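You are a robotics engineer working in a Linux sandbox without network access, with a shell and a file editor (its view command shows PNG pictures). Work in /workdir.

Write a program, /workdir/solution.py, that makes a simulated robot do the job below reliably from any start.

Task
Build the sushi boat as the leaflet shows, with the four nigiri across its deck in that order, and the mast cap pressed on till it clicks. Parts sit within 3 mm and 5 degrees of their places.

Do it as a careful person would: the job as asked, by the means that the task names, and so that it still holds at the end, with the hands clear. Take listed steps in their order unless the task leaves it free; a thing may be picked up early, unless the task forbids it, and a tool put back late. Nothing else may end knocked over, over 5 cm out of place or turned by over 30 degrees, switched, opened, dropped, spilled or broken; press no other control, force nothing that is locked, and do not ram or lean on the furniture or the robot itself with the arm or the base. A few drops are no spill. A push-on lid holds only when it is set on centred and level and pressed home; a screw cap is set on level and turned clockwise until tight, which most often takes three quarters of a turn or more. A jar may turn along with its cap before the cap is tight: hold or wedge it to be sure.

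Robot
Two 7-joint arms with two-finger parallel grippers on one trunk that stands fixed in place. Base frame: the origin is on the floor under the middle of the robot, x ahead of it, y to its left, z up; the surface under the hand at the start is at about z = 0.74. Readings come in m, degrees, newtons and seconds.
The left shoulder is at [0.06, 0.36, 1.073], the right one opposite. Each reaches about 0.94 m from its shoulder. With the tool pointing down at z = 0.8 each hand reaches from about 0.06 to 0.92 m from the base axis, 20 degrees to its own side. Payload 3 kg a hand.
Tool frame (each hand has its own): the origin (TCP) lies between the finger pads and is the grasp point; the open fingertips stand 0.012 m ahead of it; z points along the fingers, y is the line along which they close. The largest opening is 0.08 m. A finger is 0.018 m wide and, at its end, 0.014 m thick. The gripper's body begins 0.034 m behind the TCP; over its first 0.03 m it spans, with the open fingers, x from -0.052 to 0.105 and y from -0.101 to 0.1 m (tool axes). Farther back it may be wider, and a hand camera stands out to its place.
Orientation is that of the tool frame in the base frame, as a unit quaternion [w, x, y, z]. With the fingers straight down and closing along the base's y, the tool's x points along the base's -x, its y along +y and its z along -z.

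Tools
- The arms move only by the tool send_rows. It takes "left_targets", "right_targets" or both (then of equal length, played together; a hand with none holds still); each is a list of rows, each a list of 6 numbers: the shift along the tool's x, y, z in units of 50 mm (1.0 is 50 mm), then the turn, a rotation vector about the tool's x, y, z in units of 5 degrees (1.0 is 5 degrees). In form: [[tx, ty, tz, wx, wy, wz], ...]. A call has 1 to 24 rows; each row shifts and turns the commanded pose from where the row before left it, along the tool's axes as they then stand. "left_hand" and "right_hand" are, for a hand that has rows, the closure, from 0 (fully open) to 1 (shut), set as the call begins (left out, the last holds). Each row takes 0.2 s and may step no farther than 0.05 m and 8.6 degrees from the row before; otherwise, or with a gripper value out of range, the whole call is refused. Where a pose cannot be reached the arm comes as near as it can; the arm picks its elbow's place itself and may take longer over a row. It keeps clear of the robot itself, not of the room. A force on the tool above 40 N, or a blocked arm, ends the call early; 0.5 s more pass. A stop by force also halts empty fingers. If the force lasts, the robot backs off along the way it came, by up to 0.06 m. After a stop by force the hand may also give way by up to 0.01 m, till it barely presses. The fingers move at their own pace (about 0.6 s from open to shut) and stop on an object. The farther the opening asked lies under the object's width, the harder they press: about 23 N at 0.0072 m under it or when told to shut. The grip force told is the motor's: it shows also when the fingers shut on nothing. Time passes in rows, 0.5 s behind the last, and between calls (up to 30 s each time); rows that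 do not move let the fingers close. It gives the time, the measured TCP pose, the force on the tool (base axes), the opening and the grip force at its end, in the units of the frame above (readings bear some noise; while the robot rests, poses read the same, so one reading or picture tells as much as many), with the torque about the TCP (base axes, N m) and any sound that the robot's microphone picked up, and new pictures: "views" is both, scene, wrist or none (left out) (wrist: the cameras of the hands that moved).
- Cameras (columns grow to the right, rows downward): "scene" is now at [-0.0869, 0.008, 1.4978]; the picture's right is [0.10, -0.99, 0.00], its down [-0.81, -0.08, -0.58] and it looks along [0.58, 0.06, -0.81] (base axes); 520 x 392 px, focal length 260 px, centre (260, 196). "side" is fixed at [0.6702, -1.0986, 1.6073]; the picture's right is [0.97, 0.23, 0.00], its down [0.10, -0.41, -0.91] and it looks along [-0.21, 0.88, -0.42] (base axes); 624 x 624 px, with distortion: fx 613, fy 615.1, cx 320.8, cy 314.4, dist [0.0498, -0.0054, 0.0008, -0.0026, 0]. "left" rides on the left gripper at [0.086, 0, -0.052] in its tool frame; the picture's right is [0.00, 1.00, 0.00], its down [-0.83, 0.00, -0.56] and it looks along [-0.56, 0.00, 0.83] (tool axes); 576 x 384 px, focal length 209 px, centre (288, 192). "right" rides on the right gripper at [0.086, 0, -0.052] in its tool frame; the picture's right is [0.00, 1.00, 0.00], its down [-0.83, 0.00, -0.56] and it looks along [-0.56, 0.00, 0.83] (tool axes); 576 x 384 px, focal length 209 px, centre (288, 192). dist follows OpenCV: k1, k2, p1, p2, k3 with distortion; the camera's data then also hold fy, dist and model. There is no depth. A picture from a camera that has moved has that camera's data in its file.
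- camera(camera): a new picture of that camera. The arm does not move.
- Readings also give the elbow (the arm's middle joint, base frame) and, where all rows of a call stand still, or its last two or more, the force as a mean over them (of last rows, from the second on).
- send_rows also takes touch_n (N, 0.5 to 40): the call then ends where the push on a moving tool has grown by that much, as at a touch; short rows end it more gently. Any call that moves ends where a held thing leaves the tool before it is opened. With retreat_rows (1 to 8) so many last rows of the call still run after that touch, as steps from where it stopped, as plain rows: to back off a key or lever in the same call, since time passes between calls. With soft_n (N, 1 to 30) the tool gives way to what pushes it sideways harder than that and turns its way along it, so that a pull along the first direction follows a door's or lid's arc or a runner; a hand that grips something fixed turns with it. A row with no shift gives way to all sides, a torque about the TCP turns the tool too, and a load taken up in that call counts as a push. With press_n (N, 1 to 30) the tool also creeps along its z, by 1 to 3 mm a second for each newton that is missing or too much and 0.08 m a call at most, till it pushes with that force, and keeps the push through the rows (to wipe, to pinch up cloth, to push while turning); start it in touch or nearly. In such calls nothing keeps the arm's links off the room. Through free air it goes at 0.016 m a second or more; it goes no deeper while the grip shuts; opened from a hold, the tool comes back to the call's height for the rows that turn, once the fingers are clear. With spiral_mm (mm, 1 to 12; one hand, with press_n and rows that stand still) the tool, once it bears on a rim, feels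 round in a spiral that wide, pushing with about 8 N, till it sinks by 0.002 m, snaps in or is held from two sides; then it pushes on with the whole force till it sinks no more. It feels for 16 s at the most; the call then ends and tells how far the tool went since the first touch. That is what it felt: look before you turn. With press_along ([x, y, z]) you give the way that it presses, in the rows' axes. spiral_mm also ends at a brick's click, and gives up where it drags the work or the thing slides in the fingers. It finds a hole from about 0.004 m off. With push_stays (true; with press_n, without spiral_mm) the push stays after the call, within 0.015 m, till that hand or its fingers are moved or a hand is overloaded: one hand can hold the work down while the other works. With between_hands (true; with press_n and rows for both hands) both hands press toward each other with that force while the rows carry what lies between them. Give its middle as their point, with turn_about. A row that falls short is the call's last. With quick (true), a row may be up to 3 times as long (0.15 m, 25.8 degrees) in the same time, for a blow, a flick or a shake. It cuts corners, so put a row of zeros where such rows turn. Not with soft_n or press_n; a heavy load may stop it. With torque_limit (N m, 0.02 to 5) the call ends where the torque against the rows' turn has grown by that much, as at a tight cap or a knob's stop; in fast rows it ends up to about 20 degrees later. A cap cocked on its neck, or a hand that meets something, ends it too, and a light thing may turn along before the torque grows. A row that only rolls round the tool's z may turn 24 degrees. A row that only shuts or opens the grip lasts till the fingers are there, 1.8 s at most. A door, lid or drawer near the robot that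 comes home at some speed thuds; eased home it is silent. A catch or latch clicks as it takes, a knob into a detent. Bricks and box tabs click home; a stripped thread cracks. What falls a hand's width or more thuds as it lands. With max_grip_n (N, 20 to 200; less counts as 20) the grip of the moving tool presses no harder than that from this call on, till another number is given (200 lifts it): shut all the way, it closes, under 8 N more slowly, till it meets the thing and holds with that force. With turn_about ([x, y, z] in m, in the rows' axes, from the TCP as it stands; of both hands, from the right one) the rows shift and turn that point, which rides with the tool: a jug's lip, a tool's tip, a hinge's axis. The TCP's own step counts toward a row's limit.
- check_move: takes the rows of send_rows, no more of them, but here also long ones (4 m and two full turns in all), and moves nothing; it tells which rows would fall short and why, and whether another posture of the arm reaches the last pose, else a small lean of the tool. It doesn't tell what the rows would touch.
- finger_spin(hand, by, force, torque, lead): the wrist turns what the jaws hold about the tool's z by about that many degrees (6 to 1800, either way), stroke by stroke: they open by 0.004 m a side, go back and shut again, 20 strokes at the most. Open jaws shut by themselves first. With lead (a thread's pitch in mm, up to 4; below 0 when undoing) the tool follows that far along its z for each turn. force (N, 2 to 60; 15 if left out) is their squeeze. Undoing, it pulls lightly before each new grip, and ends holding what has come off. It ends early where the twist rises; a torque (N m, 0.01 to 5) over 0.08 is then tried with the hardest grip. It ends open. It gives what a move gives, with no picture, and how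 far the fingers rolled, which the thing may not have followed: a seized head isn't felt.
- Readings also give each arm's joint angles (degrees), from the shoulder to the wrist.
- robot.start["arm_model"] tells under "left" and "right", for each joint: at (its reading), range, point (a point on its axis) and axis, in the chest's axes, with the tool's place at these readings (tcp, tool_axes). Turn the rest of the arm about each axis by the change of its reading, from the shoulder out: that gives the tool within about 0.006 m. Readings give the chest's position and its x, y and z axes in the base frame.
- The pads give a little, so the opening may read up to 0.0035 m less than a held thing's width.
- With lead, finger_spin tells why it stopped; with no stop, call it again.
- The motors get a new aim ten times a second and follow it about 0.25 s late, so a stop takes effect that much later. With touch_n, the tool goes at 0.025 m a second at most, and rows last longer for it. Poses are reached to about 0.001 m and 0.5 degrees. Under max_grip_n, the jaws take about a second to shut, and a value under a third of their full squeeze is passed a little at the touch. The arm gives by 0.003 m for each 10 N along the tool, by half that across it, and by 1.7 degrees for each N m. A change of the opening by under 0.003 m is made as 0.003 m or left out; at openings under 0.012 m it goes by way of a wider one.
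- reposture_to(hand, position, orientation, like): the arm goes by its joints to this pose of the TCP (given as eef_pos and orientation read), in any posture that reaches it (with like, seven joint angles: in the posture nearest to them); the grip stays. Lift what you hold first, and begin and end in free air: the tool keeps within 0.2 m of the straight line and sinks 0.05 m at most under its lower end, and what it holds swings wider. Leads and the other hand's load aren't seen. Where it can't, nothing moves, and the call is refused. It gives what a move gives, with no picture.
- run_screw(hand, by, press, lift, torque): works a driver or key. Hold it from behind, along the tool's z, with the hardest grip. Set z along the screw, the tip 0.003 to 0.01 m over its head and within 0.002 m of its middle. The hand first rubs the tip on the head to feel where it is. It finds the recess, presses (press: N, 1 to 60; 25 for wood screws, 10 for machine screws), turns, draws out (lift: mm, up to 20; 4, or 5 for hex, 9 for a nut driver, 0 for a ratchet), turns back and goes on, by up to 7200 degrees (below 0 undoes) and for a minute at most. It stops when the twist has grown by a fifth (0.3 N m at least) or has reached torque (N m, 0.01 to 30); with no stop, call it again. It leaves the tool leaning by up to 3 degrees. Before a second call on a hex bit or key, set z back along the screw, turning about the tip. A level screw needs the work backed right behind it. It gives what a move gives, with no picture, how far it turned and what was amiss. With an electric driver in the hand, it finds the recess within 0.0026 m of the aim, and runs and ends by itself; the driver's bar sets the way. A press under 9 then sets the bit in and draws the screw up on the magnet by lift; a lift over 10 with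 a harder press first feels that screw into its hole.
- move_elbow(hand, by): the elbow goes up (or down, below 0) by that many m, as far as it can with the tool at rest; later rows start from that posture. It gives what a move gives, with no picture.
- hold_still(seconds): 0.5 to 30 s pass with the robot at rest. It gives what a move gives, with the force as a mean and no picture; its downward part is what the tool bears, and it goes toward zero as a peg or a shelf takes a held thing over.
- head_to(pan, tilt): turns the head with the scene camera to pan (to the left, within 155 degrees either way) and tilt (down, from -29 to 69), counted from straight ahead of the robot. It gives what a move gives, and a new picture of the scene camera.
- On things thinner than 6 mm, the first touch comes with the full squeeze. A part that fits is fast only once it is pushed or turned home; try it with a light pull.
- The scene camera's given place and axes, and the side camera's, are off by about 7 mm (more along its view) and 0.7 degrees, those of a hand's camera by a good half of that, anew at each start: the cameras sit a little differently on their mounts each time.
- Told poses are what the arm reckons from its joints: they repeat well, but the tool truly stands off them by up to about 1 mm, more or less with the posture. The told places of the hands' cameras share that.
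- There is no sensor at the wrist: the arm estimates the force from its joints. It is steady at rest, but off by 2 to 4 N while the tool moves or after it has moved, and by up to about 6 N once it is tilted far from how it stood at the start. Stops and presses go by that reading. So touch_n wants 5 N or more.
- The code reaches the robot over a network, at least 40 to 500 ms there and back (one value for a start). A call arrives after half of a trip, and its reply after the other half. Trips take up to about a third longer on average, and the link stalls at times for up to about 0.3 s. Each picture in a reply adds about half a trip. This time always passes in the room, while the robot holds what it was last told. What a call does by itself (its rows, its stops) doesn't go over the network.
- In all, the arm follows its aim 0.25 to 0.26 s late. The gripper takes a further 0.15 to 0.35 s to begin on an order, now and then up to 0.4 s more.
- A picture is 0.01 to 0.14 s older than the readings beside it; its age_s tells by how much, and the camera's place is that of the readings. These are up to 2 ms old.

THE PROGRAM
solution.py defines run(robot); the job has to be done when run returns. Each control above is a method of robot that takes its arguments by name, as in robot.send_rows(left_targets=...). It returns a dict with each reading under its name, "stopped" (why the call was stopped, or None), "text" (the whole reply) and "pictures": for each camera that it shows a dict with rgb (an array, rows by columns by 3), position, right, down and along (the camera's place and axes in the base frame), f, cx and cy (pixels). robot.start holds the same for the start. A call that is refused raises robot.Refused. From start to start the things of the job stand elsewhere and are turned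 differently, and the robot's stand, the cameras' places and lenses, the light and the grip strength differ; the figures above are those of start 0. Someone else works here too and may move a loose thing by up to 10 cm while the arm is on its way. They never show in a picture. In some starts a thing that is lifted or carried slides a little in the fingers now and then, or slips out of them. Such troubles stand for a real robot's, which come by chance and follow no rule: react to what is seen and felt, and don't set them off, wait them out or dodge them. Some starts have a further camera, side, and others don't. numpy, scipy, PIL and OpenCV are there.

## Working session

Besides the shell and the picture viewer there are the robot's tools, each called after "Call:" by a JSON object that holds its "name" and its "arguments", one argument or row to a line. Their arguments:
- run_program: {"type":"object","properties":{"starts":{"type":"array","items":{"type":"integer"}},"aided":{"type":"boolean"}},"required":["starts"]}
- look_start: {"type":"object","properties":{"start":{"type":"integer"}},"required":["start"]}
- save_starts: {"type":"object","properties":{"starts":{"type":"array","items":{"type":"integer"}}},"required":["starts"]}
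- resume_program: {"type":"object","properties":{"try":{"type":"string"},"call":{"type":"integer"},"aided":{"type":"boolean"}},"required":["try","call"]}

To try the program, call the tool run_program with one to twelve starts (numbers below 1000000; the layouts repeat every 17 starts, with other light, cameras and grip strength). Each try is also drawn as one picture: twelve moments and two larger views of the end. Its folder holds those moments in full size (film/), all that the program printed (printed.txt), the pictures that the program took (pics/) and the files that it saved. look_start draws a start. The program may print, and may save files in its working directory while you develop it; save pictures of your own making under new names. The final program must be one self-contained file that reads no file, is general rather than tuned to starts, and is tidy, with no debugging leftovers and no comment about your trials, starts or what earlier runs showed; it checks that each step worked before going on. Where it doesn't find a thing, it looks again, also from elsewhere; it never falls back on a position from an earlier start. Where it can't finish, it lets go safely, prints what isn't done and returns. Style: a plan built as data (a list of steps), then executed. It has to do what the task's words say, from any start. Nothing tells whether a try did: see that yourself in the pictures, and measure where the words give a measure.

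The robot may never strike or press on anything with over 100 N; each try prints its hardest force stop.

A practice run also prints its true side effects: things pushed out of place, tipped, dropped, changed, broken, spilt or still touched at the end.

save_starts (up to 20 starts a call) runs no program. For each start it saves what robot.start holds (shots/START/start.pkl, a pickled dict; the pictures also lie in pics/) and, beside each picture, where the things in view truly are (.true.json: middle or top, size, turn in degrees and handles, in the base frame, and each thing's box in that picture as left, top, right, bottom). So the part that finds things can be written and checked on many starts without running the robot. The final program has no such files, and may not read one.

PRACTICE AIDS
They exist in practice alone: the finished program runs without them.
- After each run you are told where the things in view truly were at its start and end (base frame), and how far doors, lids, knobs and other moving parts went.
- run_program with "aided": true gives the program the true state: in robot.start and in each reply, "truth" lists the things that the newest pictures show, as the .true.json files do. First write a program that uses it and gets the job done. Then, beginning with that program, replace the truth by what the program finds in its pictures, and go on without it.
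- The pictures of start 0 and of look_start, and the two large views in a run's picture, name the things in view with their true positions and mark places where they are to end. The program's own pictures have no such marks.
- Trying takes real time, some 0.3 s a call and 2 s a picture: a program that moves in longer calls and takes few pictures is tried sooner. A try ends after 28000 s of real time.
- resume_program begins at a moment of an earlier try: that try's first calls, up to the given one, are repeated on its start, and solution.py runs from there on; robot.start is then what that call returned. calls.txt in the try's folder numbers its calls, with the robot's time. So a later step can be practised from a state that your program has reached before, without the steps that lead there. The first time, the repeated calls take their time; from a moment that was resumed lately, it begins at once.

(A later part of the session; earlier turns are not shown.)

View /workdir/v/d.png

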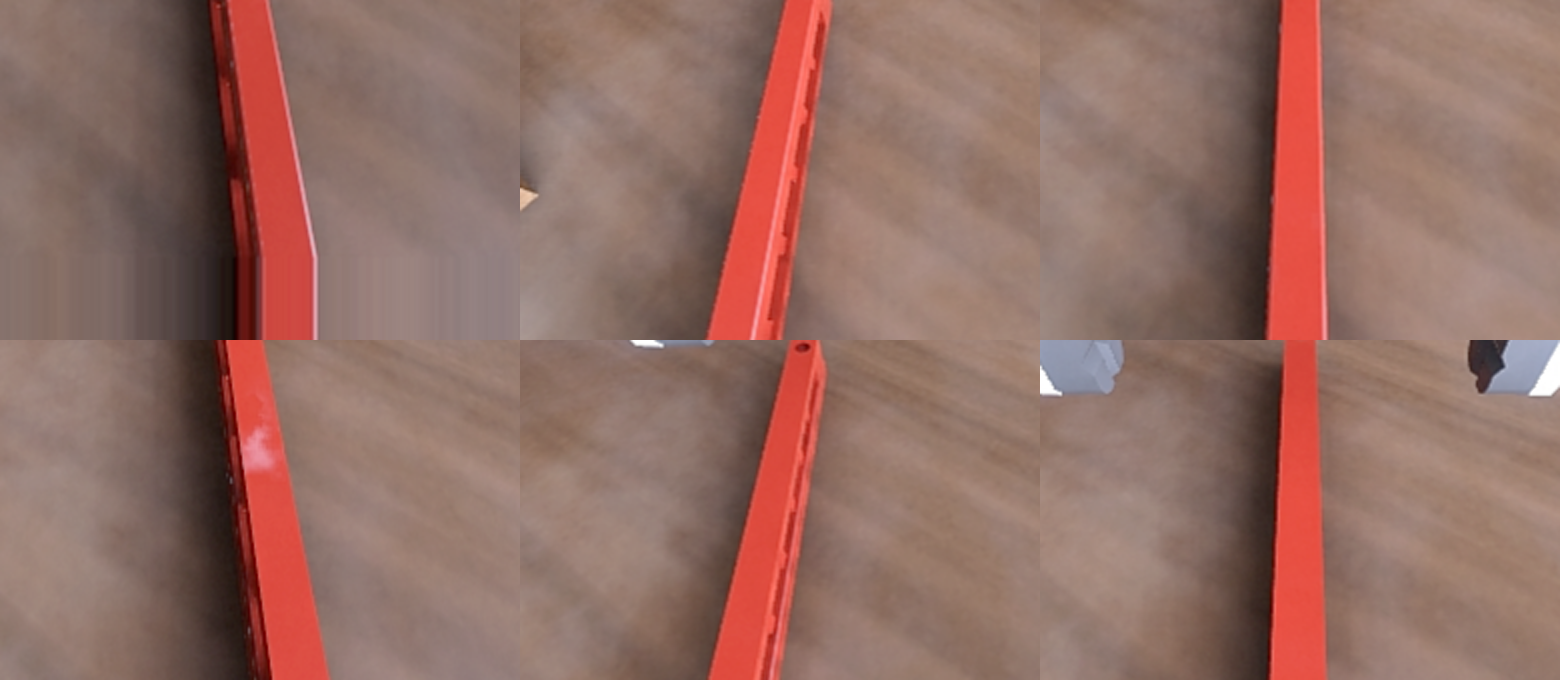

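```bash
cd /workdir; ls; ls runs | tail -20; wc -l src/*.py; df -h . | tail -1; free -m
```

```text
data
dev
keep
pics
runs
shots
solution.py
src
start0
v
041_start102
041_start103
041_start104
041_start105
041_start106
041_start107
041_start108
041_start109
041_start110
041_start68
042_start106
042_start110
042_start111
042_start112
042_start113
042_start114
042_start115
042_start116
042_start68
042_start84
   101 src/a_base.py
   173 src/b_shape.py
    71 src/c_edges.py
    46 src/c_hues.py
    85 src/d_chain.py
   112 src/e_parts.py
   116 src/f_view.py
   149 src/g_fit.py
   211 src/h_find.py
   237 src/j_arm.py
    96 src/k_kit.py
    62 src/l_scene.py
   173 src/m_plan.py
   564 src/n_job.py
  2196 total
/dev/vda        252G  4.9G   77G   6% /
               total        used        free      shared  buff/cache   available
Mem:            3984         364        2968          13         883        3619
Swap:              0           0           0
```

```bash
cd /workdir; cat src/n_job.py
```

```text
# ---------------------------------------------------------------- doing the job

SURVEY = [(0.48, 0.33, 0), (0.53, 0.42, -90), (0.62, 0.33, 180), (0.56, 0.02, 180), (0.55, 0.02, 0), (0.53, 0.25, 90)]
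ANY_LEVEL = (0, 12, HULL_TOP)
FIRST_FOUND = ('slate', 'deck', *RAILINGS, 'roof', 'cabin')
FEELERS = [(0, 0), (0, 0)] + [(1.3 * np.cos(angle), 1.3 * np.sin(angle)) for angle in np.arange(5) * 144 * DEG]


@dataclass
class Step:
    action: Callable
    part: str = 'parts'
    seat: tuple = (0, 0, 0)  # mm, in the frame of the base
    depth: float = 0         # mm that the part slides in or on
    push: float = 6          # N
    on: str = 'hull'         # what bears the part

    def __str__(self):
        return f'{self.action.__name__} {self.part}'.replace('_', ' ')


class Builder:
    def __init__(self, robot):
        self.robot, self.scene = robot, Scene()
        self.arms = [Arm(robot, side) for side in ('left', 'right')]

    def base(self, step):
        """The mast and the sail have some play, so each is the base for what goes on it; else the hull is."""
        return self.scene[step.on if self.scene[step.on].hangs else 'hull']

    def goal(self, step):
        return self.base(step).pose @ shift(*np.multiply(step.seat, MM))

    def arm_near(self, point):
        return self.arms[int(point[1] < 0)]

    # ---- moving and looking

    def travel(self, arm, goal):
        others = [other.body() for other in self.arms if other is not arm and not other.at_home]
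        arm.travel(goal, np.vstack([self.scene.obstacles(), *others]))

    def withdraw(self, arm):
        if not arm.at_home:
            self.travel(arm, arm.home)

    def go(self, arm, goal):
        for other in self.arms:
            if other is not arm:
                self.withdraw(other)
        self.travel(arm, goal)

    def look_near(self, arm, tool, height):
        """Pictures from both sides, and then from this height (m) above a pose of the tool."""
        aside, above = tool[:3, 1], raised(tool, height)
        back, views = unit(np.cross(aside, UP)), []
        level = max(0, -tool[:3, 2] @ back) ** 2
        for side in (1, -1):
            offsets = ((50 + 35 * level) * back + 35 * side * aside + (20 - 45 * level) * UP,
                       90 * level * back + 45 * side * aside + 30 * UP)
            poses = (shift(*offset * MM) @ above for offset in offsets)
            pose = next((pose for pose in poses if arm.can_reach(pose, self.scene.obstacles())), None)
            if pose is not None:
                self.go(arm, pose)
                views.append(arm.take_picture())
        self.go(arm, above)
        return views + [arm.take_picture()]

    def look_over(self, arm, stations, distance):
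        """Pictures from high up; a station is a point to look at and a bearing to look along."""
        views = []
        for point, bearing in stations:
            pose = arm.camera.viewpoint(np.array(point), distance, bearing, 70)
            if arm.can_reach(pose, self.scene.obstacles()):
                self.go(arm, pose)
                views.append(arm.take_picture())
        return views

    def look_round(self, arm, point, distance):
        first = RANDOM.uniform(-135, -45)
        return self.look_over(arm, [(point, first + 90 * k) for k in range(4)], distance)

    def look_everywhere(self, arms, distance=0.36):
        return [view for arm in arms for view in self.look_over(
            arm, [((x, arm.outward * y, TABLE), arm.outward * bearing) for x, y, bearing in SURVEY], distance)]

    def spot(self, thing, views, lifts=(0, 12), near=UP, radius=np.inf):
        """Looks for a thing in these pictures, and tells whether it is there."""
        model, others = self.scene.as_built(thing)
        lifts = lifts if thing.rests or len(lifts) == 1 else [0]
        pose = find(model, views, others, lifts, near, radius) if views else None
        if pose is not None:
            self.scene.relocate(thing, pose)
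        return pose is not None

    def locate(self, thing, views, near=UP, radius=np.inf):
        """Like spot, for a thing that has been seen before and may since have come to lie anywhere."""
        perched = thing.stands or thing.shape.lowest(thing.pose) > LEVELS[-1] + 0.02
        if perched and self.refit(thing, UPRIGHT, views) and self.shows(thing, *views):
            return True
        return self.spot(thing, views, ANY_LEVEL, near, radius)

    def search(self, thing, arm, near):
        """Finds a thing that isn't where it was thought to be: round that place first, then everywhere."""
        thing.allow_falls()
        for distance in (0.36, 0.24):
            views = self.look_round(arm, (*near[:2], TABLE), distance)
            if self.locate(thing, views, near, 0.2):
                return
        if not self.locate(thing, views + self.look_everywhere([arm] if arm.load else self.arms)):
            raise Setback(f'cannot find the {thing.name}')

    def survey(self, step):
        """Finds everything, and from the same pictures how the cameras sit on the hands."""
        scene, views = self.scene, [arm.take_picture() for arm in self.arms]

        def must_spot(name, lifts=(0, 12)):
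            for distance in (0.42, 0.33, None):
                if self.spot(scene[name], views, lifts):
                    return
                if distance:
                    views.extend(self.look_everywhere(self.arms, distance))
            raise Setback(f'cannot find the {name}')

        def calibrate(names, reaches):
            for name in names:
                scene[name].pose = levelled(scene[name])
            adjust({scene[name]: FLAT for name in names}, views, scene.known(), reaches, [arm.camera for arm in self.arms])

        views += self.look_everywhere(self.arms)
        must_spot('hull')
        calibrate(['hull'], (14, 12, 12, 10, 10, 8, 8, 6, 6, 4, 4, 3, 3, 2))
        scene['hull'].sharpness = Thing.sharpness
        for name in ('leaflet', *FIRST_FOUND):
            must_spot(name)
        calibrate(['hull', *FIRST_FOUND], (8, 8, 6, 6, 5, 5, 4, 4, 3, 3, 2, 2, 1.5, 1.5))
        for name in NIGIRI:
            must_spot(name)
        must_spot('sail', [SAIL_ON_STAND[2, 3] / MM])
        stands = [scene['stand'].at(pose @ inverse(SAIL_ON_STAND)) for pose in scene['sail'].pose @ scene['sail'].spins]
        scene['stand'].pose = max(stands, key=lambda stand: fit(stand, LEVEL, views, scene.known())).pose
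        scene['mast'].pose, scene['sail'].pose = scene['stand'].pose @ [MAST_IN_STAND, SAIL_ON_STAND]
        must_spot('cap')
        scene.mark_ground()

    def refit(self, thing, slack, views):
        """Corrects the pose of a thing if these pictures show it near there, and tells whether they do."""
        trial = thing.at(thing.pose)
        shown = track(trial, slack, views, self.scene.known()) > thing.sharpness
        if shown:
            self.scene.relocate(thing, trial.pose)
        return shown

    def refit_base(self, arm, step, views):
        """Corrects the pose of the hull, where it is in view, and of the part that the step builds on."""
        scene, hull, base = self.scene, self.scene['hull'], self.base(step)
        scene.relocate(hull, levelled(hull))
        in_view = sum(len(view.edges_of(hull, scene.known())) for view in views) > 60
        shown = not in_view or self.refit(hull, LEVEL, views)
        if not shown or (base is not hull and not self.refit(base, IN_SOCKET, views)):
            self.search(hull, arm, hull.middle)
            raise Setback(f'the {base.name} was not where it had been')

    def follow_load(self, arm, view):
        """Follows what the arm holds if it has slid in the fingers, and tells whether it still sits well there."""
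        if not arm.feels() or arm.opening < 0.8 * arm.gripped:
            return False
        downs = -np.array([arm.pose[2, :3], arm.taken.tool[2, :3]])
        pose = pose_in_hand(arm.load, view, self.scene.known(), downs[:1 if downs[0] @ downs[1] > 0.97 else 2])
        if pose is not None:
            arm.load.pose = pose
        return pose is not None

    def refit_load(self, arm, view):
        if not self.follow_load(arm, view):
            raise Setback(f'the {arm.load.name} has slipped')

    # ---- taking and leaving

    def shows(self, thing, *views):
        return shows(thing, views, self.scene.known(thing))

    def gone(self, thing, view):
        """Whether the picture shows the place of a thing without it."""
        in_view, unhidden = (len(view.edges_of(thing, others)) for others in ([], self.scene.known()))
        return unhidden > in_view / 2 and not self.shows(thing, view)

    def approach(self, thing, hold):
        """Goes above a thing and looks again. Gives the hold as it is now, or None if that one won't do any more."""
        arm, before = hold.arm, thing.middle
        arm.set_fingers(FULLY_OPEN)
        views = self.look_near(arm, hold.tool, 0.05)
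        if not self.locate(thing, views, before, 0.14) or self.gone(thing, views[-1]):
            self.search(thing, arm, before)
            return None
        again = holds(thing, thing.pose, [hold.grip], [arm], self.scene.obstacles(thing), ROOMS_TO_KEEP)
        return next((new for new in again if np.less(apart(new.tool, hold.tool), (0.02, 20)).all()), None)

    def close_on(self, thing, hold):
        """Brings the open fingers the last of the way to a hold, and shuts them."""
        arm, width = hold.arm, hold.grip.width
        if not arm.move(hold.tool, 0.004, touch=6) and apart(arm.pose, hold.tool)[0] > 2 * MM:
            raise Setback(f'a finger met something at the {thing.name}')
        if thing.soft:
            arm.squeeze_gently(width, hold.opening)
        else:
            arm.set_fingers(0)
        if not (arm.feels() and 0.5 * width < arm.opening < width + 5 * MM):
            arm.set_fingers(hold.opening)
            raise Setback(f'missed the {thing.name}')
        arm.load, arm.taken, arm.gripped, thing.held = thing, hold, arm.opening, True
        thing.pose = shift(*(inverse(arm.pose) @ hold.tool)[:3, 3] * [1, 0, 1]) @ inverse(hold.grip.pose)

    def grasp(self, thing, hold, depth):
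        """Takes hold of a thing and lifts it clear of the depth (mm) that it is sunk in or on something."""
        arm = hold.arm
        arm.set_fingers(hold.opening)
        top = apply(thing.pose, thing.shape.corners)[:, 2].max()
        arm.settle(raised(hold.tool, np.clip(top + 0.017 - hold.tool[2, 3], 0.02, 0.04)))
        if self.gone(thing, arm.take_picture()):
            raise Setback(f'the {thing.name} is no longer there')
        self.close_on(thing, hold)
        adjust({thing: JUST_GRIPPED}, [arm.take_picture()], self.scene.known())
        arm.move(raised(arm.aim, (depth + 25) * MM), 0.005)
        self.refit_load(arm, arm.take_picture())

    def pull_out(self, thing):
        """Draws a thing out into the open with the shut fingers on its top."""
        tip, pull = way_out(self.scene, thing, self.arms)
        arm, pressing = tip.arm, raised(tip.tool, -(1.5 if thing.soft else 4) * MM)
        arm.set_fingers(0)
        self.go(arm, raised(tip.tool, 0.025))
        arm.move(pressing, 0.003)
        arm.move(pull @ pressing, 0.004)
        thing.pose = pull @ thing.pose
        arm.move(raised(arm.aim, 0.04), 0.01)
        self.search(thing, arm, thing.middle)

    def hand_over(self, giver):
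        """Holds the load out, and has the other hand take it."""
        thing, hold, views = giver.load, giver.leave.onward, []
        taker, stand_off = hold.arm, shift(z=-0.09)
        self.go(giver, giver.leave.pose @ inverse(thing.pose))
        self.refit_load(giver, giver.take_picture())
        offered = replace(thing, pose=giver.pose @ thing.pose @ hold.pose, held=False)
        taker.set_fingers(hold.opening)
        self.travel(taker, offered.pose @ hold.grip.pose @ stand_off)
        try:
            for distance in (0.06, 0.03):
                taker.move(offered.pose @ hold.grip.pose @ shift(z=-distance))
                views.append(taker.take_picture())
            track(offered, FREE, views, self.scene.known(thing))
            self.close_on(thing, replace(hold, pose=offered.pose))
            giver.load = None
            taker.taken = taker.leave = replace(hold, pose=giver.taken.pose, parking=not thing.hangs)
        finally:
            empty = hold if giver.load else giver.taken
            empty.arm.set_fingers(empty.opening)
            empty.arm.move(empty.arm.aim @ stand_off, 0.01)
            self.withdraw(empty.arm)
        fit(thing, BETWEEN_PADS, [taker.take_picture()], self.scene.known())

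    def lower(self, arm, pose, depth=0, push=6):
        """Sets the load down at a pose, the last mm of depth in or on its seat, or else lifts it off again."""
        thing = arm.load
        home = pose @ inverse(thing.pose)
        arm.settle(raised(home, (depth + 4) * MM))
        for force in (push, 2 * push)[:1 if thing.name == 'cap' else 2]:
            arm.move(raised(home, 0 if thing.soft else -(4 + 0.6 * force) * MM), 0.002, touch=force)
            if not depth:
                return True
            self.refit_load(arm, arm.take_picture())
            proud = (arm.pose @ thing.pose - pose)[2, 3] / MM
            if -4 < proud < 2:
                return True
            if not 0 < proud < depth - 2:
                break
        arm.move(raised(arm.aim, (depth + 10 - proud) * MM), 0.005, rest=0)
        return False

    def release(self, arm, opening):
        """Opens the fingers where they are, and rises till they are clear."""
        thing, arm.load = arm.load, None
        thing.pose, thing.held = arm.pose @ thing.pose, False
        thing.misses.clear()
        arm.set_fingers(opening)
        arm.move(raised(arm.aim, 0.045), 0.01)

    def held_holds(self, arm, pose):
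        """The ways to bring what the arm holds, as it now sits in the fingers, to a pose."""
        grip = Grip(inverse(arm.load.pose), arm.opening + 1.5 * MM)
        return holds(arm.load, pose, [grip], [arm], self.scene.obstacles(), ROOMS_TO_LEAVE)

    def park(self, arm):
        """Sets what the arm holds down on an open part of the table, or else where it came from."""
        thing, scene = arm.load, self.scene
        found = self.held_holds(arm, arm.leave.pose) if arm.leave.parking else []
        rests = () if thing.at(arm.taken.pose).stands else thing.rests
        for rest, spot in itertools.product(rests, scene.free_spots(thing, arm.aim[:3, 3])):
            found = found or [replace(hold, cost=hold.cost + extra) for pose in scene.parking_poses(thing, rest, spot)
                              for leaning, extra in tipped(thing, pose) for hold in self.held_holds(arm, leaning)]
        hold = min(found, key=cost_of, default=arm.taken)
        depth = STAND_DEPTH * thing.at(hold.pose).stands
        self.go(arm, raised(hold.pose, (depth + 25) * MM) @ inverse(thing.pose))
        self.refit_load(arm, arm.take_picture())
        if not self.lower(arm, hold.pose, depth):
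            raise Setback(f'cannot put the {thing.name} back')
        self.release(arm, hold.opening + 6 * MM)
        thing.pose = hold.pose if depth else levelled(thing)

    def line_up(self, arm, step, spin):
        """Brings the held part, turned by spin, just over its seat, and corrects both poses on the way down."""
        thing = arm.load

        def hovering(height):
            return raised(self.goal(step) @ spin, (step.depth + height) * MM) @ inverse(thing.pose)

        views = self.look_near(arm, hovering(0), 0.025)
        for height in (14, 7, None):
            self.refit_load(arm, views[-1])
            if thing.hangs:
                fit(thing, HANGING, views, self.scene.known())
            self.refit_base(arm, step, views)
            if height:
                arm.settle(hovering(height))
                views.append(arm.take_picture())

    def insert(self, arm, step):
        """Pushes the held part home. Where it meets the rim of its seat, it is tried again a little to the side."""
        thing = arm.load
        for x, y in FEELERS:
            found = self.held_holds(arm, self.goal(step))
            if not found:
                break
            spin = inverse(self.goal(step)) @ found[0].pose
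            self.line_up(arm, step, spin)
            if self.lower(arm, shift(x * MM, y * MM) @ self.goal(step) @ spin, step.depth, step.push):
                return self.release(arm, found[0].opening)
        if not (found and thing.hangs):
            self.park(arm)
        raise Setback(f'the {thing.name} did not go home')

    def in_place(self, step, arm, views):
        """Whether the pictures show the part on its seat; if they don't, it counts as loose again."""
        scene, thing = self.scene, self.scene[step.part]
        self.refit_base(arm, step, views)
        before, goal = thing.pose, self.goal(step)
        thing.pose = goal
        shown = self.refit(thing, UPRIGHT if thing.soft else SEATED, views) and self.shows(thing, *views)
        error = (thing.middle - apply(goal, thing.shape.middle)) / MM
        angle = min(apart(thing.pose @ spin, goal)[1] for spin in thing.spins)
        good = shown and np.linalg.norm(error[:2]) < 2.3 and -5 < error[2] < 3 and (angle < 4 or thing.folds > 4)
        scene.built = [part for part in scene.built if part is not thing] + [thing] * bool(good)
        thing.pose = goal if good else before
        return good

    def shed(self, arm):
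        """Finds a load that has left the fingers. One that is still in them is first set back by touch alone."""
        thing, origin = arm.load, arm.taken
        if arm.feels():
            if np.linalg.norm((arm.aim - origin.tool)[:2, 3]) > 5 * MM:
                self.go(arm, raised(origin.tool, 0.06))
            arm.move(origin.tool, 0.002, touch=6)
        place = apply(arm.pose, thing.middle)
        arm.load, thing.held = None, False
        thing.pose = min(origin.pose, arm.leave.pose, key=lambda pose: np.linalg.norm(pose[:3, 3] - place))
        arm.set_fingers(origin.opening)
        arm.move(raised(arm.aim, 0.03), 0.01, touch=10)
        self.search(thing, arm, place)

    def recover(self):
        """Backs off after a setback, and gives up a load that has slipped or that will go nowhere."""
        for arm in self.arms:
            if arm.load and (arm.stalls > 6 or not self.follow_load(arm, arm.take_picture())):
                self.shed(arm)
            elif arm.aim[2, 3] < 1.0:
                arm.move(raised(arm.aim, 0.03), 0.01, touch=10)

    def persist(self, attempt, tries=14):
        """Repeats an attempt till it succeeds."""
        trouble = None
        for _ in range(tries):
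            try:
                if trouble:
                    self.recover()
                trouble = None
                if attempt():
                    return
            except Setback as setback:
                trouble = setback
                print('Setback:', setback)
        raise Setback(trouble or 'too many tries')

    def pick_up(self, step, take, leave):
        """Takes hold of a part, unless a close look shows that it needs another grip or is in its place already."""
        thing, arm = self.scene[step.part], take.arm
        thing.misses[arm, take.grip] += 1
        hold = self.approach(thing, take)
        seated = np.linalg.norm((thing.pose - self.goal(step))[:3, 3]) < 0.012
        if not (seated and self.in_place(step, arm, self.look_near(arm, arm.aim, 0))) and hold:
            arm.leave, arm.stalls = leave, 0
            self.grasp(thing, hold, step.depth if seated else STAND_DEPTH * thing.stands)
            thing.misses[arm, take.grip] -= 1

    def ways(self, step, direct):
        """The holds to take and leave a part by. Where there are none, it is looked at anew, and then drawn out."""
        thing = self.scene[step.part]
        _, take, leave = choose(self.scene, thing, self.goal(step), self.arms, direct)
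        if not take:
            self.search(thing, self.arm_near(thing.middle), thing.middle)
            _, take, leave = choose(self.scene, thing, self.goal(step), self.arms, direct)
        if not take:
            self.pull_out(thing)
            _, take, leave = choose(self.scene, thing, self.goal(step), self.arms, direct)
        return take, leave

    def carry(self, step, direct=True):
        """Takes a part to its seat, or to an open place on the way. Tells whether it got where it was meant to."""
        thing = self.scene[step.part]
        if not thing.held:
            take, leave = self.ways(step, direct)
            if take:
                self.pick_up(step, take, leave)
            if not thing.held:
                return thing in self.scene.built
        arm = next(arm for arm in self.arms if arm.load)
        arm.stalls += 1
        if arm.leave.parking or arm.stalls > 3:
            self.park(arm)
            return not direct
        if arm.leave.onward:
            self.hand_over(arm)
            return False
        self.insert(arm, step)
        return self.stays(step, arm, self.look_near(arm, arm.aim, 0.01))

    def shut_in(self, step):
        """The later steps whose parts would be hard to get at once this step is done."""
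        scene, part = self.scene, self.scene[step.part]
        seated = apply(self.goal(step), part.shape.skin.points)
        for later in PLAN[PLAN.index(step) + 1:]:
            thing = scene.things.get(later.part)
            if later.action is step.action and not thing.hangs and cKDTree(seated).query(thing.middle)[0] < 0.2:
                now, then = (holds(thing, thing.pose, thing.grips, self.arms, obstacles, ROOMS_TO_TAKE)
                             for obstacles in (scene.obstacles(thing), np.vstack([scene.obstacles(thing, part), seated])))
                if now and (not then or then[0].cost > now[0].cost + 4):
                    yield later

    def stays(self, step, arm, views):
        """Whether a part that was built in is in its place: by these pictures, or else by more from all round."""
        thing = self.scene[step.part]
        for distance in (None, 0.21, 0.18):
            with suppress(Setback):
                if self.in_place(step, arm, self.look_round(arm, thing.middle, distance) if distance else views):
                    return True
        self.scene.built = [part for part in self.scene.built if part is not thing]
        return False

    def undone(self, steps):
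        """Those of the steps whose parts have left their places. What bears a part that is in place is so, too."""
        middle = apply(self.scene['hull'].pose, (-0.04, 0, 0))
        arm, sound = self.arm_near(middle), {'cap'} if self.clicked else set()
        views = self.look_round(arm, middle, 0.24)
        for step in reversed(steps):
            if step.part in sound or self.stays(step, arm, views):
                sound |= {step.part, step.on}
        return [step for step in steps if step.part not in sound]

    def mend(self, steps):
        """Builds in again what has come undone of these steps, and tells whether nothing had."""
        undone = self.undone(steps)
        for step in reversed(undone):
            thing = self.scene[step.part]
            self.search(thing, self.arm_near(thing.middle), thing.middle)
            if step is not undone[0] and thing.shape.lowest(thing.pose) > TABLE + 0.02:
                self.persist(lambda: self.carry(step, direct=False))
        for step in undone:
            self.build_in(step)
        return not undone

    # ---- the steps

    def build_in(self, step):
        for later in self.shut_in(step):
            self.persist(lambda: self.carry(later, direct=False))
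        try:
            self.persist(lambda: self.carry(step), tries=8)
        except Setback:
            self.let_go()
            self.inspect(step)
            self.persist(lambda: self.carry(step))

    def inspect(self, step):
        """Looks over all that was built in before this step, and mends it if need be."""
        steps = [earlier for earlier in PLAN[:PLAN.index(step)] if earlier.action is Builder.build_in]
        self.persist(lambda: self.mend(steps), tries=5)

    def press_home(self, step):
        """Presses on the cap's tip with the shut fingers, harder and harder, till it clicks."""
        cap = self.scene[step.part]
        on_tip = grips((0, 0, cap.shape.high[2] / MM + 12), 0)

        def attempt():
            found = holds(cap, self.goal(step), on_tip, self.arms, self.scene.obstacles(cap), ROOMS_TO_LEAVE)
            if not found:
                raise Setback('found no way to press the cap')
            arm = found[0].arm
            seat = inverse(self.goal(step)) @ found[0].tool
            if not self.stays(step, arm, self.look_near(arm, found[0].tool, 0.025)):
                return self.build_in(step)
            self.go(arm, raised(self.goal(step) @ seat, 0.025))
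            arm.set_fingers(0)
            arm.settle(raised(self.goal(step) @ seat, 0.006))
            touched = not arm.move(raised(arm.aim, -0.014), 0.002, touch=6)
            for force in (12, 18, 24, 30):
                if touched and not self.clicked:
                    arm.press(force)
            arm.move(raised(self.goal(step) @ seat, 0.04), 0.01)
            return self.clicked

        self.persist(lambda: self.clicked or attempt(), tries=5)

    @property
    def clicked(self):
        return any('snap' in arm.sounds for arm in self.arms)

    def let_go(self):
        """Sets down whatever is still held, and takes the hands away."""
        for arm in self.arms:
            with suppress(Setback):
                self.persist(lambda: not arm.load or self.park(arm), tries=4)
            with suppress(Setback):
                self.persist(lambda: not arm.load or self.shed(arm), tries=3)
            with suppress(Setback):
                self.persist(lambda: arm.at_home or self.withdraw(arm), tries=5)


PLAN = [
    Step(Builder.survey),
    Step(Builder.build_in, 'deck', (0, 0, -12), depth=12, push=10),
    Step(Builder.build_in, RAILINGS[0], (0, PIN_Y, 0), depth=10, push=12),
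    Step(Builder.build_in, RAILINGS[1], (0, -PIN_Y, 0), depth=10, push=12),
    Step(Builder.build_in, 'cabin', (PEG, 0, 0), depth=10, push=8),
    Step(Builder.build_in, 'roof', (PEG, 0, 38), depth=8, push=8, on='cabin'),
    *(Step(Builder.build_in, name, (x, 0, 0), on='deck') for name, x in zip(NIGIRI, (-69, -23, 23, 69))),
    Step(Builder.build_in, 'mast', (SOCKET, 0, -12), depth=26, push=9),
    Step(Builder.build_in, 'sail', (0, 0, 80), depth=101, push=8, on='mast'),
    Step(Builder.build_in, 'cap', (0, 0, 93), depth=8, on='sail'),
    Step(Builder.press_home, 'cap', (0, 0, 93), depth=8, on='sail'),
    Step(Builder.inspect),
]


def run(robot):
    builder = Builder(robot)
    for number, step in enumerate(PLAN):
        try:
            step.action(builder, step)
        except Setback as setback:
            print(f'Stopped: {setback}. Not done:', ', '.join(map(str, PLAN[number:])))
            break
    builder.let_go()
```

```bash
cd /workdir; cat src/a_base.py src/e_parts.py src/k_kit.py src/l_scene.py
```

```text
"""Builds the sushi boat with two arms, guided by the cameras on the hands.

Each part is a small solid model. Colour proposes where a part may lie, and fitting the model's edges
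to the pictures gives its pose. Grips and paths are chosen by trying them against all the models.
"""
import itertools
from collections import Counter
from collections.abc import Callable
from contextlib import suppress
from dataclasses import dataclass, field, replace
from functools import cached_property, lru_cache
from operator import attrgetter, itemgetter

import cv2
import numpy as np
from scipy.linalg import block_diag
from scipy.ndimage import gaussian_filter1d
from scipy.spatial import ConvexHull, cKDTree
from scipy.spatial.transform import Rotation

MM = 0.001
DEG = np.pi / 180
TABLE = 0.74
UP = np.array([0.0, 0.0, 1.0])
RANDOM = np.random.default_rng(0)


class Setback(Exception):
    """A step cannot go on as planned."""


# ---------------------------------------------------------------- poses (4 x 4 matrices)

def shift(x=0.0, y=0.0, z=0.0):
    pose = np.eye(4)
    pose[:3, 3] = x, y, z
    return pose


def turn(axis, degrees):
    pose = np.eye(4)
    pose[:3, :3] = Rotation.from_euler(axis, degrees, degrees=True).as_matrix()
    return pose


def from_axes(position, axes):
    pose = shift(*position)
    pose[:3, :3] = Rotation.from_matrix(np.array(axes).T).as_matrix()
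    return pose


def from_vector(vector):
    """The pose given by a shift and a rotation vector."""
    pose = shift(*vector[:3])
    pose[:3, :3] = Rotation.from_rotvec(vector[3:]).as_matrix()
    return pose


def to_vector(pose):
    return np.r_[pose[:3, 3], Rotation.from_matrix(pose[:3, :3]).as_rotvec()]


def inverse(pose):
    result = np.eye(4)
    result[:3, :3] = pose[:3, :3].T
    result[:3, 3] = -pose[:3, :3].T @ pose[:3, 3]
    return result


def apply(pose, points):
    return np.asarray(points) @ pose[:3, :3].T + pose[:3, 3]


def apart(first, second):
    """Distance (m) and angle (degrees) between two poses."""
    vector = to_vector(inverse(first) @ second)
    return np.linalg.norm(vector[:3]), np.linalg.norm(vector[3:]) / DEG


def line(start, end, stride, swing):
    """Poses from start to end, both included, in steps of at most stride (m) and swing (degrees)."""
    distance, angle = apart(start, end)
    count = int(np.ceil(max(distance / stride, angle / swing, 1)))
    vector = to_vector(inverse(start) @ end)
    return [start @ from_vector(vector * k / count) for k in range(count + 1)]


def raised(pose, height):
    return shift(z=height) @ pose


def tilt_of(pose):
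    return np.arccos(np.clip(pose[2, 2], -1, 1)) / DEG


def unit(vectors):
    vectors = np.asarray(vectors, float)
    return vectors / np.maximum(np.linalg.norm(vectors, axis=-1, keepdims=True), 1e-12)


POINT_DOWN = turn('y', 180)


# ---------------------------------------------------------------- the models

HULL_TOP = 52
SOCKET, PEG, PIN_X, PIN_Y = 160, -148, 75, 61.6


def hull_shape():
    """The origin is the middle of the recess, level with the top; x points to the bow."""
    side = [(-180, 50), (-140, 64.2), (-90, 73.2), (0, 76.3), (90, 73.2), (150, 58.3), (210, 34.4), (260, 5.3)]
    flank = [(-105, 48), (-105, 70.5), *side[2:5], (105, 69.5), (105, 48)]
    slabs = [mirrored(side[:2] + flank[1:2]), mirrored(flank[5:6] + side[5:]), flank, [(x, -y) for x, y in flank]]
    solids = [Solid(prism(slab, -12, 0), 'pine', drawn=False) for slab in slabs]
    solids += [Solid(prism(mirrored(side), -14, -12), 'pine', drawn=False),
               Solid(prism(mirrored(side), -HULL_TOP, -14), 'walnut', drawn=False),
               Solid(block(10, 10, 0, 8, PEG) + ring(8, 8, 10, PEG), 'pine'),
               Solid(block(16, 16, 0, 14, SOCKET), 'walnut'),
               Solid([(x, y, z) for x, z in ((216, 0), (247, 0), (272, 28), (258, 35)) for y in (-6, 6)], drawn=False)]
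    solids += [Solid(lathe([(2.9, 0), (2.9, 8.8), (1.9, 10)], x, y), smooth=True)
               for x in (-PIN_X, PIN_X) for y in (-PIN_Y, PIN_Y)]
    lines = (loop(prism(mirrored(side), 0)) + loop(ring(105, 48, 0)) + loop(ring(105, 48, -12))
             + loop(ring(6.2, 6.2, 14, SOCKET)))
    return Shape(solids, lines, spacing=5)


def deck_shape():
    solids = [Solid(block(104.3, 47.2, 2, 12), 'green'), Solid(block(102.3, 45.2, 0, 2), 'green', drawn=False)]
    solids += [Solid(block(3.9, 35, 13, 28, x), 'walnut') for x in (-100.3, 100.3)]
    return Shape(solids, spacing=4)


def railing_shape():
    return Shape([Solid(block(87, 6, 17, 25), 'red'), Solid(block(83.8, 6, 0, 17), 'red')], spacing=4)


def cabin_shape():
    return Shape([Solid(block(22, 22, 0, 38), 'pine'), Solid(block(8, 8, 38, 44) + ring(6, 6, 46), 'pine')],
                 loop(ring(10.4, 10.4, 0)))


def roof_shape():
    return Shape([Solid(block(27, 27, 0, 10) + ring(4, 4, 26), 'blue'),
                  Solid(lathe([(3.2, 26), (3.2, 28), (0.5, 33)]), 'brass', smooth=True)], loop(ring(8.4, 8.4, 0)))


def nigiri_shape(colour):
    """An arch of topping along y on a rounded block of rice."""
    top = [(29.8 * u, 25.5 - 6.5 * u * u) for u in np.linspace(-1, 1, 7)]
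    under = [(29.8 * u, 19.4 - 5.9 * u * u) for u in np.linspace(-1, 1, 7)]
    solids = [Solid([(x, y, z) for x in (-13, 13) for y, z in top[k:k + 2] + under[k:k + 2]], colour, drawn=False)
              for k in range(6)]
    solids.append(Solid(ring(9, 20.2, 0) + block(11.7, 20.2, 3, 20) + block(9, 23, 3, 20), 'rice', smooth=True))
    if colour == 'omelette':
        solids.append(Solid(block(13.5, 5, 18, 26) + ring(11.3, 5, 2), 'walnut', drawn=False))
    lines = [edge for x in (-13, 13) for edge in loop([(x, y, z) for y, z in top + under[::-1]])]
    lines += [((-13, y, z), (13, y, z)) for y, z in (top[0], top[-1], under[0], under[-1])]
    return Shape(solids, lines)


def mast_shape():
    return Shape([Solid(ring(4, 4, 0) + block(6, 6, 2.5, 75), 'walnut'), Solid(block(8.9, 8.9, 75, 80), 'walnut'),
                  Solid(block(4, 4, 80, 167) + ring(3, 3, 171), 'walnut'),
                  Solid(lathe([(3.05, 171), (3.05, 179.7), (1.75, 181)]), 'brass', smooth=True)])


def sail_shape():
    solids = [Solid(block(46, 7, z, z + 8.3), 'walnut') for z in (0, 77.7)]
    solids += [Solid(block(42, 6.8, 8.3, 21), 'blue'), Solid(block(42, 6.8, 21, 77.7), 'cloth')]
    solids += [Solid(block(8, 0.2, 54.5, 70.5, 27 * side, 6.8 * side), 'red', drawn=False) for side in (-1, 1)]
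    return Shape(solids, loop(ring(4.4, 4.4, 86)))


def cap_shape():
    knob = [(7.5, 11), (9.2, 14), (9.4, 17), (8.2, 20), (5.1, 23.5), (0.5, 27)]
    return Shape([Solid(lathe([(8, 0), (8, 11)]), 'brass', smooth=True), Solid(lathe(knob), 'brass', smooth=True)],
                 spacing=2)


def stand_shape():
    return Shape([Solid(block(50.5, 62, 0, 26), 'oak'), Solid(block(4, 4, 26, 50, -8, 45), drawn=False)], spacing=5)


def slate_shape():
    return Shape([Solid(block(115, 45, 0, 12), 'slate')], spacing=5)


def leaflet_shape():
    """A board that leans back along y, with its prop behind it."""
    face = [(-210, -96.5, 2), (210, -96.5, 2), (210, 96.5, 267), (-210, 96.5, 267)]
    back = [(x, y + 2, z - 2) for x, y, z in face]
    prop = back + [(x, 98.5, 0) for x in (-210, 210)]
    return Shape([Solid(face + back, 'paper', drawn=False), Solid(prop, drawn=False)], loop(face), spacing=10)


@lru_cache(maxsize=None)
def hand_shape(opening, margin, whole=True):
    """The gripper in its tool frame, grown by the margin except at the pads."""
    solids = [Solid(ring(19 + margin, 101 + margin, margin - 34) + ring(25 + margin, 103 + margin, -104)
                    + ring(32 + margin, 25, -90))]
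    if whole:
        camera = [(94 + margin, margin - 50), (106 + margin, -68), (88, -84), (30, -102), (30, margin - 87)]
        solids += [Solid([(x, side * (12 + margin), z) for x, z in camera for side in (-1, 1)]),
                   Solid(block(11 + margin, 16 + margin, -80, margin - 44, x=-41)),
                   Solid(block(44 + margin, 67 + margin, -140, -104, y=23)),
                   Solid(block(44 + margin, 44 + margin, -190, -104))]
    sections = [[(9, 0, 13.2, 12.3 + margin / 2 * whole), (9, 0, 14.7, -7)], [(10, 6, 14.7, -7), (11, 6, 22.6, -19), (11, 3, 26, -34)]]
    for side, section in itertools.product((-1, 1), sections):
        solids.append(Solid([(i * (half + margin / 2), side * (opening / 2 + y), z)
                             for half, inner, outer, z in section for i in (-1, 1)
                             for y in (inner, outer + margin / 2)]))
    return Shape(solids, spacing=6)


# ---------------------------------------------------------------- the kit

NIGIRI = ('tuna', 'omelette', 'prawn', 'mackerel')
RAILINGS = ('railing', 'other railing')
SAIL_ON_STAND = shift(-8 * MM, 45 * MM, 26 * MM)
MAST_IN_STAND = shift(30 * MM, -40 * MM, 4 * MM)
STAND_DEPTH = 24


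@dataclass(eq=False)
class Grip:
    """The tool's pose in the frame of a thing, and the thing's width between the fingers."""
    pose: np.ndarray
    width: float
    cost: float = 0
    final: bool = True  # good for building the thing in, not just for moving it


def grips(point, width, leans=(0,), roll=0, yaw=0, short=0, twist=0, cost=0, final=True):
    """Grips on a point (mm): from above but for a roll and a lean to either side, and stopping short by some mm."""
    above = shift(*np.multiply(point, MM)) @ turn('x', roll) @ turn('z', yaw)
    return [Grip(above @ turn('y', lean) @ POINT_DOWN @ turn('z', twist) @ shift(z=-short * MM), width * MM, cost, final)
            for lean in sorted({*leans, *np.negative(leans)})]


def railing_grips():
    places = ((0, 22, 0), (0, 28, 1), (-35, 24, 2), (35, 24, 2), (-72, 30, 2), (72, 30, 2))
    choices = [grip for x, z, cost in places for grip in grips((x, 0, z), 12, (0, 15, 30), cost=cost, final=abs(x) < 50)]
    for x, yaw in itertools.product((-70, -35, 35, 70), (0, 180)):
        choices += grips((x, 0, 12.5), 25, roll=90, yaw=yaw, short=7.5, cost=abs(x) / 35, final=False)
    return choices


def cabin_grips():
    return (grips((0, 0, 27), 44, (0, 15, 30)) + grips((0, 0, 25), 44, (38, 52, 60), short=7, cost=3)
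            + grips((0, 0, 21), 44, (75, 90, 128, 142, 160, 180), short=7, cost=3, final=False))


def roof_grips():
    return (grips((0, 0, 13.3), 54) + grips((0, 0, 15), 54, [15], cost=4)
            + grips((-14, 0, 13.3), 54, cost=2) + grips((14, 0, 13.3), 54, cost=2)
            + grips((0, 0, 5), 54, (130, 150, 180), cost=2, final=False))


def sail_grips():
    """Lying flat, the sail is too wide for the fingers except at the tips of its spars."""
    choices = grips((0, 0, 83), 14, (0, 15))
    for x, z, yaw in itertools.product((-52.8, -52, 52, 52.8), (4.15, 81.85), (0, 180)):
        choices += grips((x, 0, z), 8.3, roll=90, yaw=yaw, short=6.5, cost=abs(x) - 50, final=False)
    return choices


def nigiri_grips():
    ends = (0, 0, 16.3)
    choices = grips(ends, 60, (0, 10, 20), short=1) + grips(ends, 60, (0, 10, 20, 30), short=5, cost=1.5)
    choices += grips(ends, 60, (35, 45, 55), short=5, cost=2) + grips(ends, 60, (45, 55, 65, 75, 90), short=8, final=False)
    choices += grips(ends, 60, (125, 135, 145), short=8, cost=2, final=False)
    for y, short in itertools.product((0, -10, 10), (0, 6)):
        choices += grips((0, y, 21), 27, (0, 20, 40), yaw=90, short=short, cost=abs(y) / 4 + short / 6, final=False)
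    return choices


def cap_grips():
    middle = (0, 0, 14)
    choices = grips(middle, 18.4, (0, 90), short=5.5) + grips(middle, 18.4, (75, 105), short=6.5, cost=1)
    choices += grips(middle, 18.4, (45, 60), short=7.5, cost=2)
    for twist, z in itertools.product((-60, -30, 0, 30, 60, 90), (9, 14, 19)):
        choices += grips((0, 0, z), 27 if twist else 18.4, (60, 75, 90, 105, 120), short=7, twist=twist,
                         cost=1 + abs(twist) / 30 + abs(z - 14) / 5, final=False)
    return choices


def make_things():
    upright, on_side, on_face, upside_down = np.eye(4), turn('y', 90), turn('x', 90), turn('y', 180)
    things = [
        Thing('hull', hull_shape(), sharpness=0.15),  # till the cameras are calibrated
        Thing('leaflet', leaflet_shape(), sharpness=0.55),
        Thing('slate', slate_shape(), folds=2),
        Thing('stand', stand_shape()),
        Thing('deck', deck_shape(), folds=2, rests=[upright],
              grips=grips((100.3, 0, 26), 7.8, yaw=90) + grips((100.3, 0, 26), 7.8, yaw=-90)),
        *(Thing(name, railing_shape(), folds=2, rests=[upright], falls=[on_face], grips=railing_grips())
          for name in RAILINGS),
        Thing('cabin', cabin_shape(), folds=4, rests=[upright], falls=[upside_down, turn('y', 153.4), on_side],
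              grips=cabin_grips()),
        Thing('roof', roof_shape(), folds=4, rests=[upright], falls=[turn('y', 139)], grips=roof_grips()),
        *(Thing(name, nigiri_shape(name), folds=2, rests=[upright, on_side], falls=[upside_down], soft=True,
                grips=nigiri_grips()) for name in NIGIRI),
        Thing('mast', mast_shape(), folds=4, rests=[turn('y', 88)], hangs=True, sharpness=0.3,
              grips=grips((0, 0, 158), 8, (0, 15)) + grips((0, 0, 110), 8, (60, 75, 90), short=4.5, cost=7)),
        Thing('sail', sail_shape(), folds=2, falls=[upright, on_face], hangs=True, grips=sail_grips()),
        Thing('cap', cap_shape(), folds=72, rests=[turn('y', 85), upright], grips=cap_grips(), sharpness=0.17),
    ]
    return {thing.name: thing for thing in things}


# ---------------------------------------------------------------- what stands where

class Scene:
    def __init__(self):
        self.things = make_things()
        self.built = []
        self.ground = None

    def __getitem__(self, name):
        return self.things[name]

    def known(self, *without):
        return [thing for thing in self.things.values() if thing.pose is not None and thing not in without]

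    def obstacles(self, *without):
        clouds = [apply(thing.pose, thing.shape.skin.points) for thing in self.known(*without) if not thing.held]
        return np.vstack([np.zeros((0, 3)), *clouds])

    def relocate(self, thing, pose):
        """Gives a thing a new pose; what is built on the hull goes with the hull."""
        for part in self.built if thing is self['hull'] else []:
            part.pose = pose @ inverse(thing.pose) @ part.pose
        thing.pose = pose

    def as_built(self, thing):
        """A thing as it looks now, and the other things that are known."""
        if thing is not self['hull'] or not self.built:
            return thing, self.known(thing)
        solids = [Solid(apply(inverse(thing.pose) @ part.pose, solid.corners) / MM, solid.colour, solid.smooth, solid.drawn)
                  for part in [thing, *self.built] for solid in part.shape.solids]
        return replace(thing, shape=Shape(solids, thing.shape.lines, spacing=5)), self.known(thing, *self.built)

    def mark_ground(self):
        """The table is known to lie between the things that stand on it."""
        self.ground = ConvexHull(self.obstacles()[:, :2]).equations

    def on_ground(self, points):
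        return (points[:, :2] @ self.ground[:, :2].T + self.ground[:, 2]).max(axis=1) < -0.01

    def free_spots(self, thing, near):
        """Open places on the table, the best first."""
        grid = np.mgrid[0.3:0.72:0.015, -0.5:0.5:0.015].reshape(2, -1).T
        grid = grid[self.on_ground(grid)]
        room = cKDTree(self.obstacles(thing)[:, :2]).query(grid)[0]
        merit = np.minimum(room, 0.12) - 0.1 * np.linalg.norm(grid - near[:2], axis=1)
        spots = []
        for spot in grid[np.argsort(-merit)]:
            if all(np.linalg.norm(spot - other) > 0.09 for other in spots):
                spots.append(spot)
        return spots[:5]

    def parking_poses(self, thing, rest, spot):
        """Poses, all lying like rest, in which a thing can be left at a spot."""
        obstacles = self.obstacles(thing)
        for yaw in range(0, 360 if tilt_of(rest) else 180, 45):
            pose = shift(*spot) @ turn('z', yaw) @ rest
            pose = raised(pose, TABLE - thing.shape.lowest(pose))
            crowded_in = thing.shape.contains(apply(inverse(pose), obstacles), 0.015).any()
            if not crowded_in and self.on_ground(apply(pose, thing.shape.corners)).all():
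                yield pose
```

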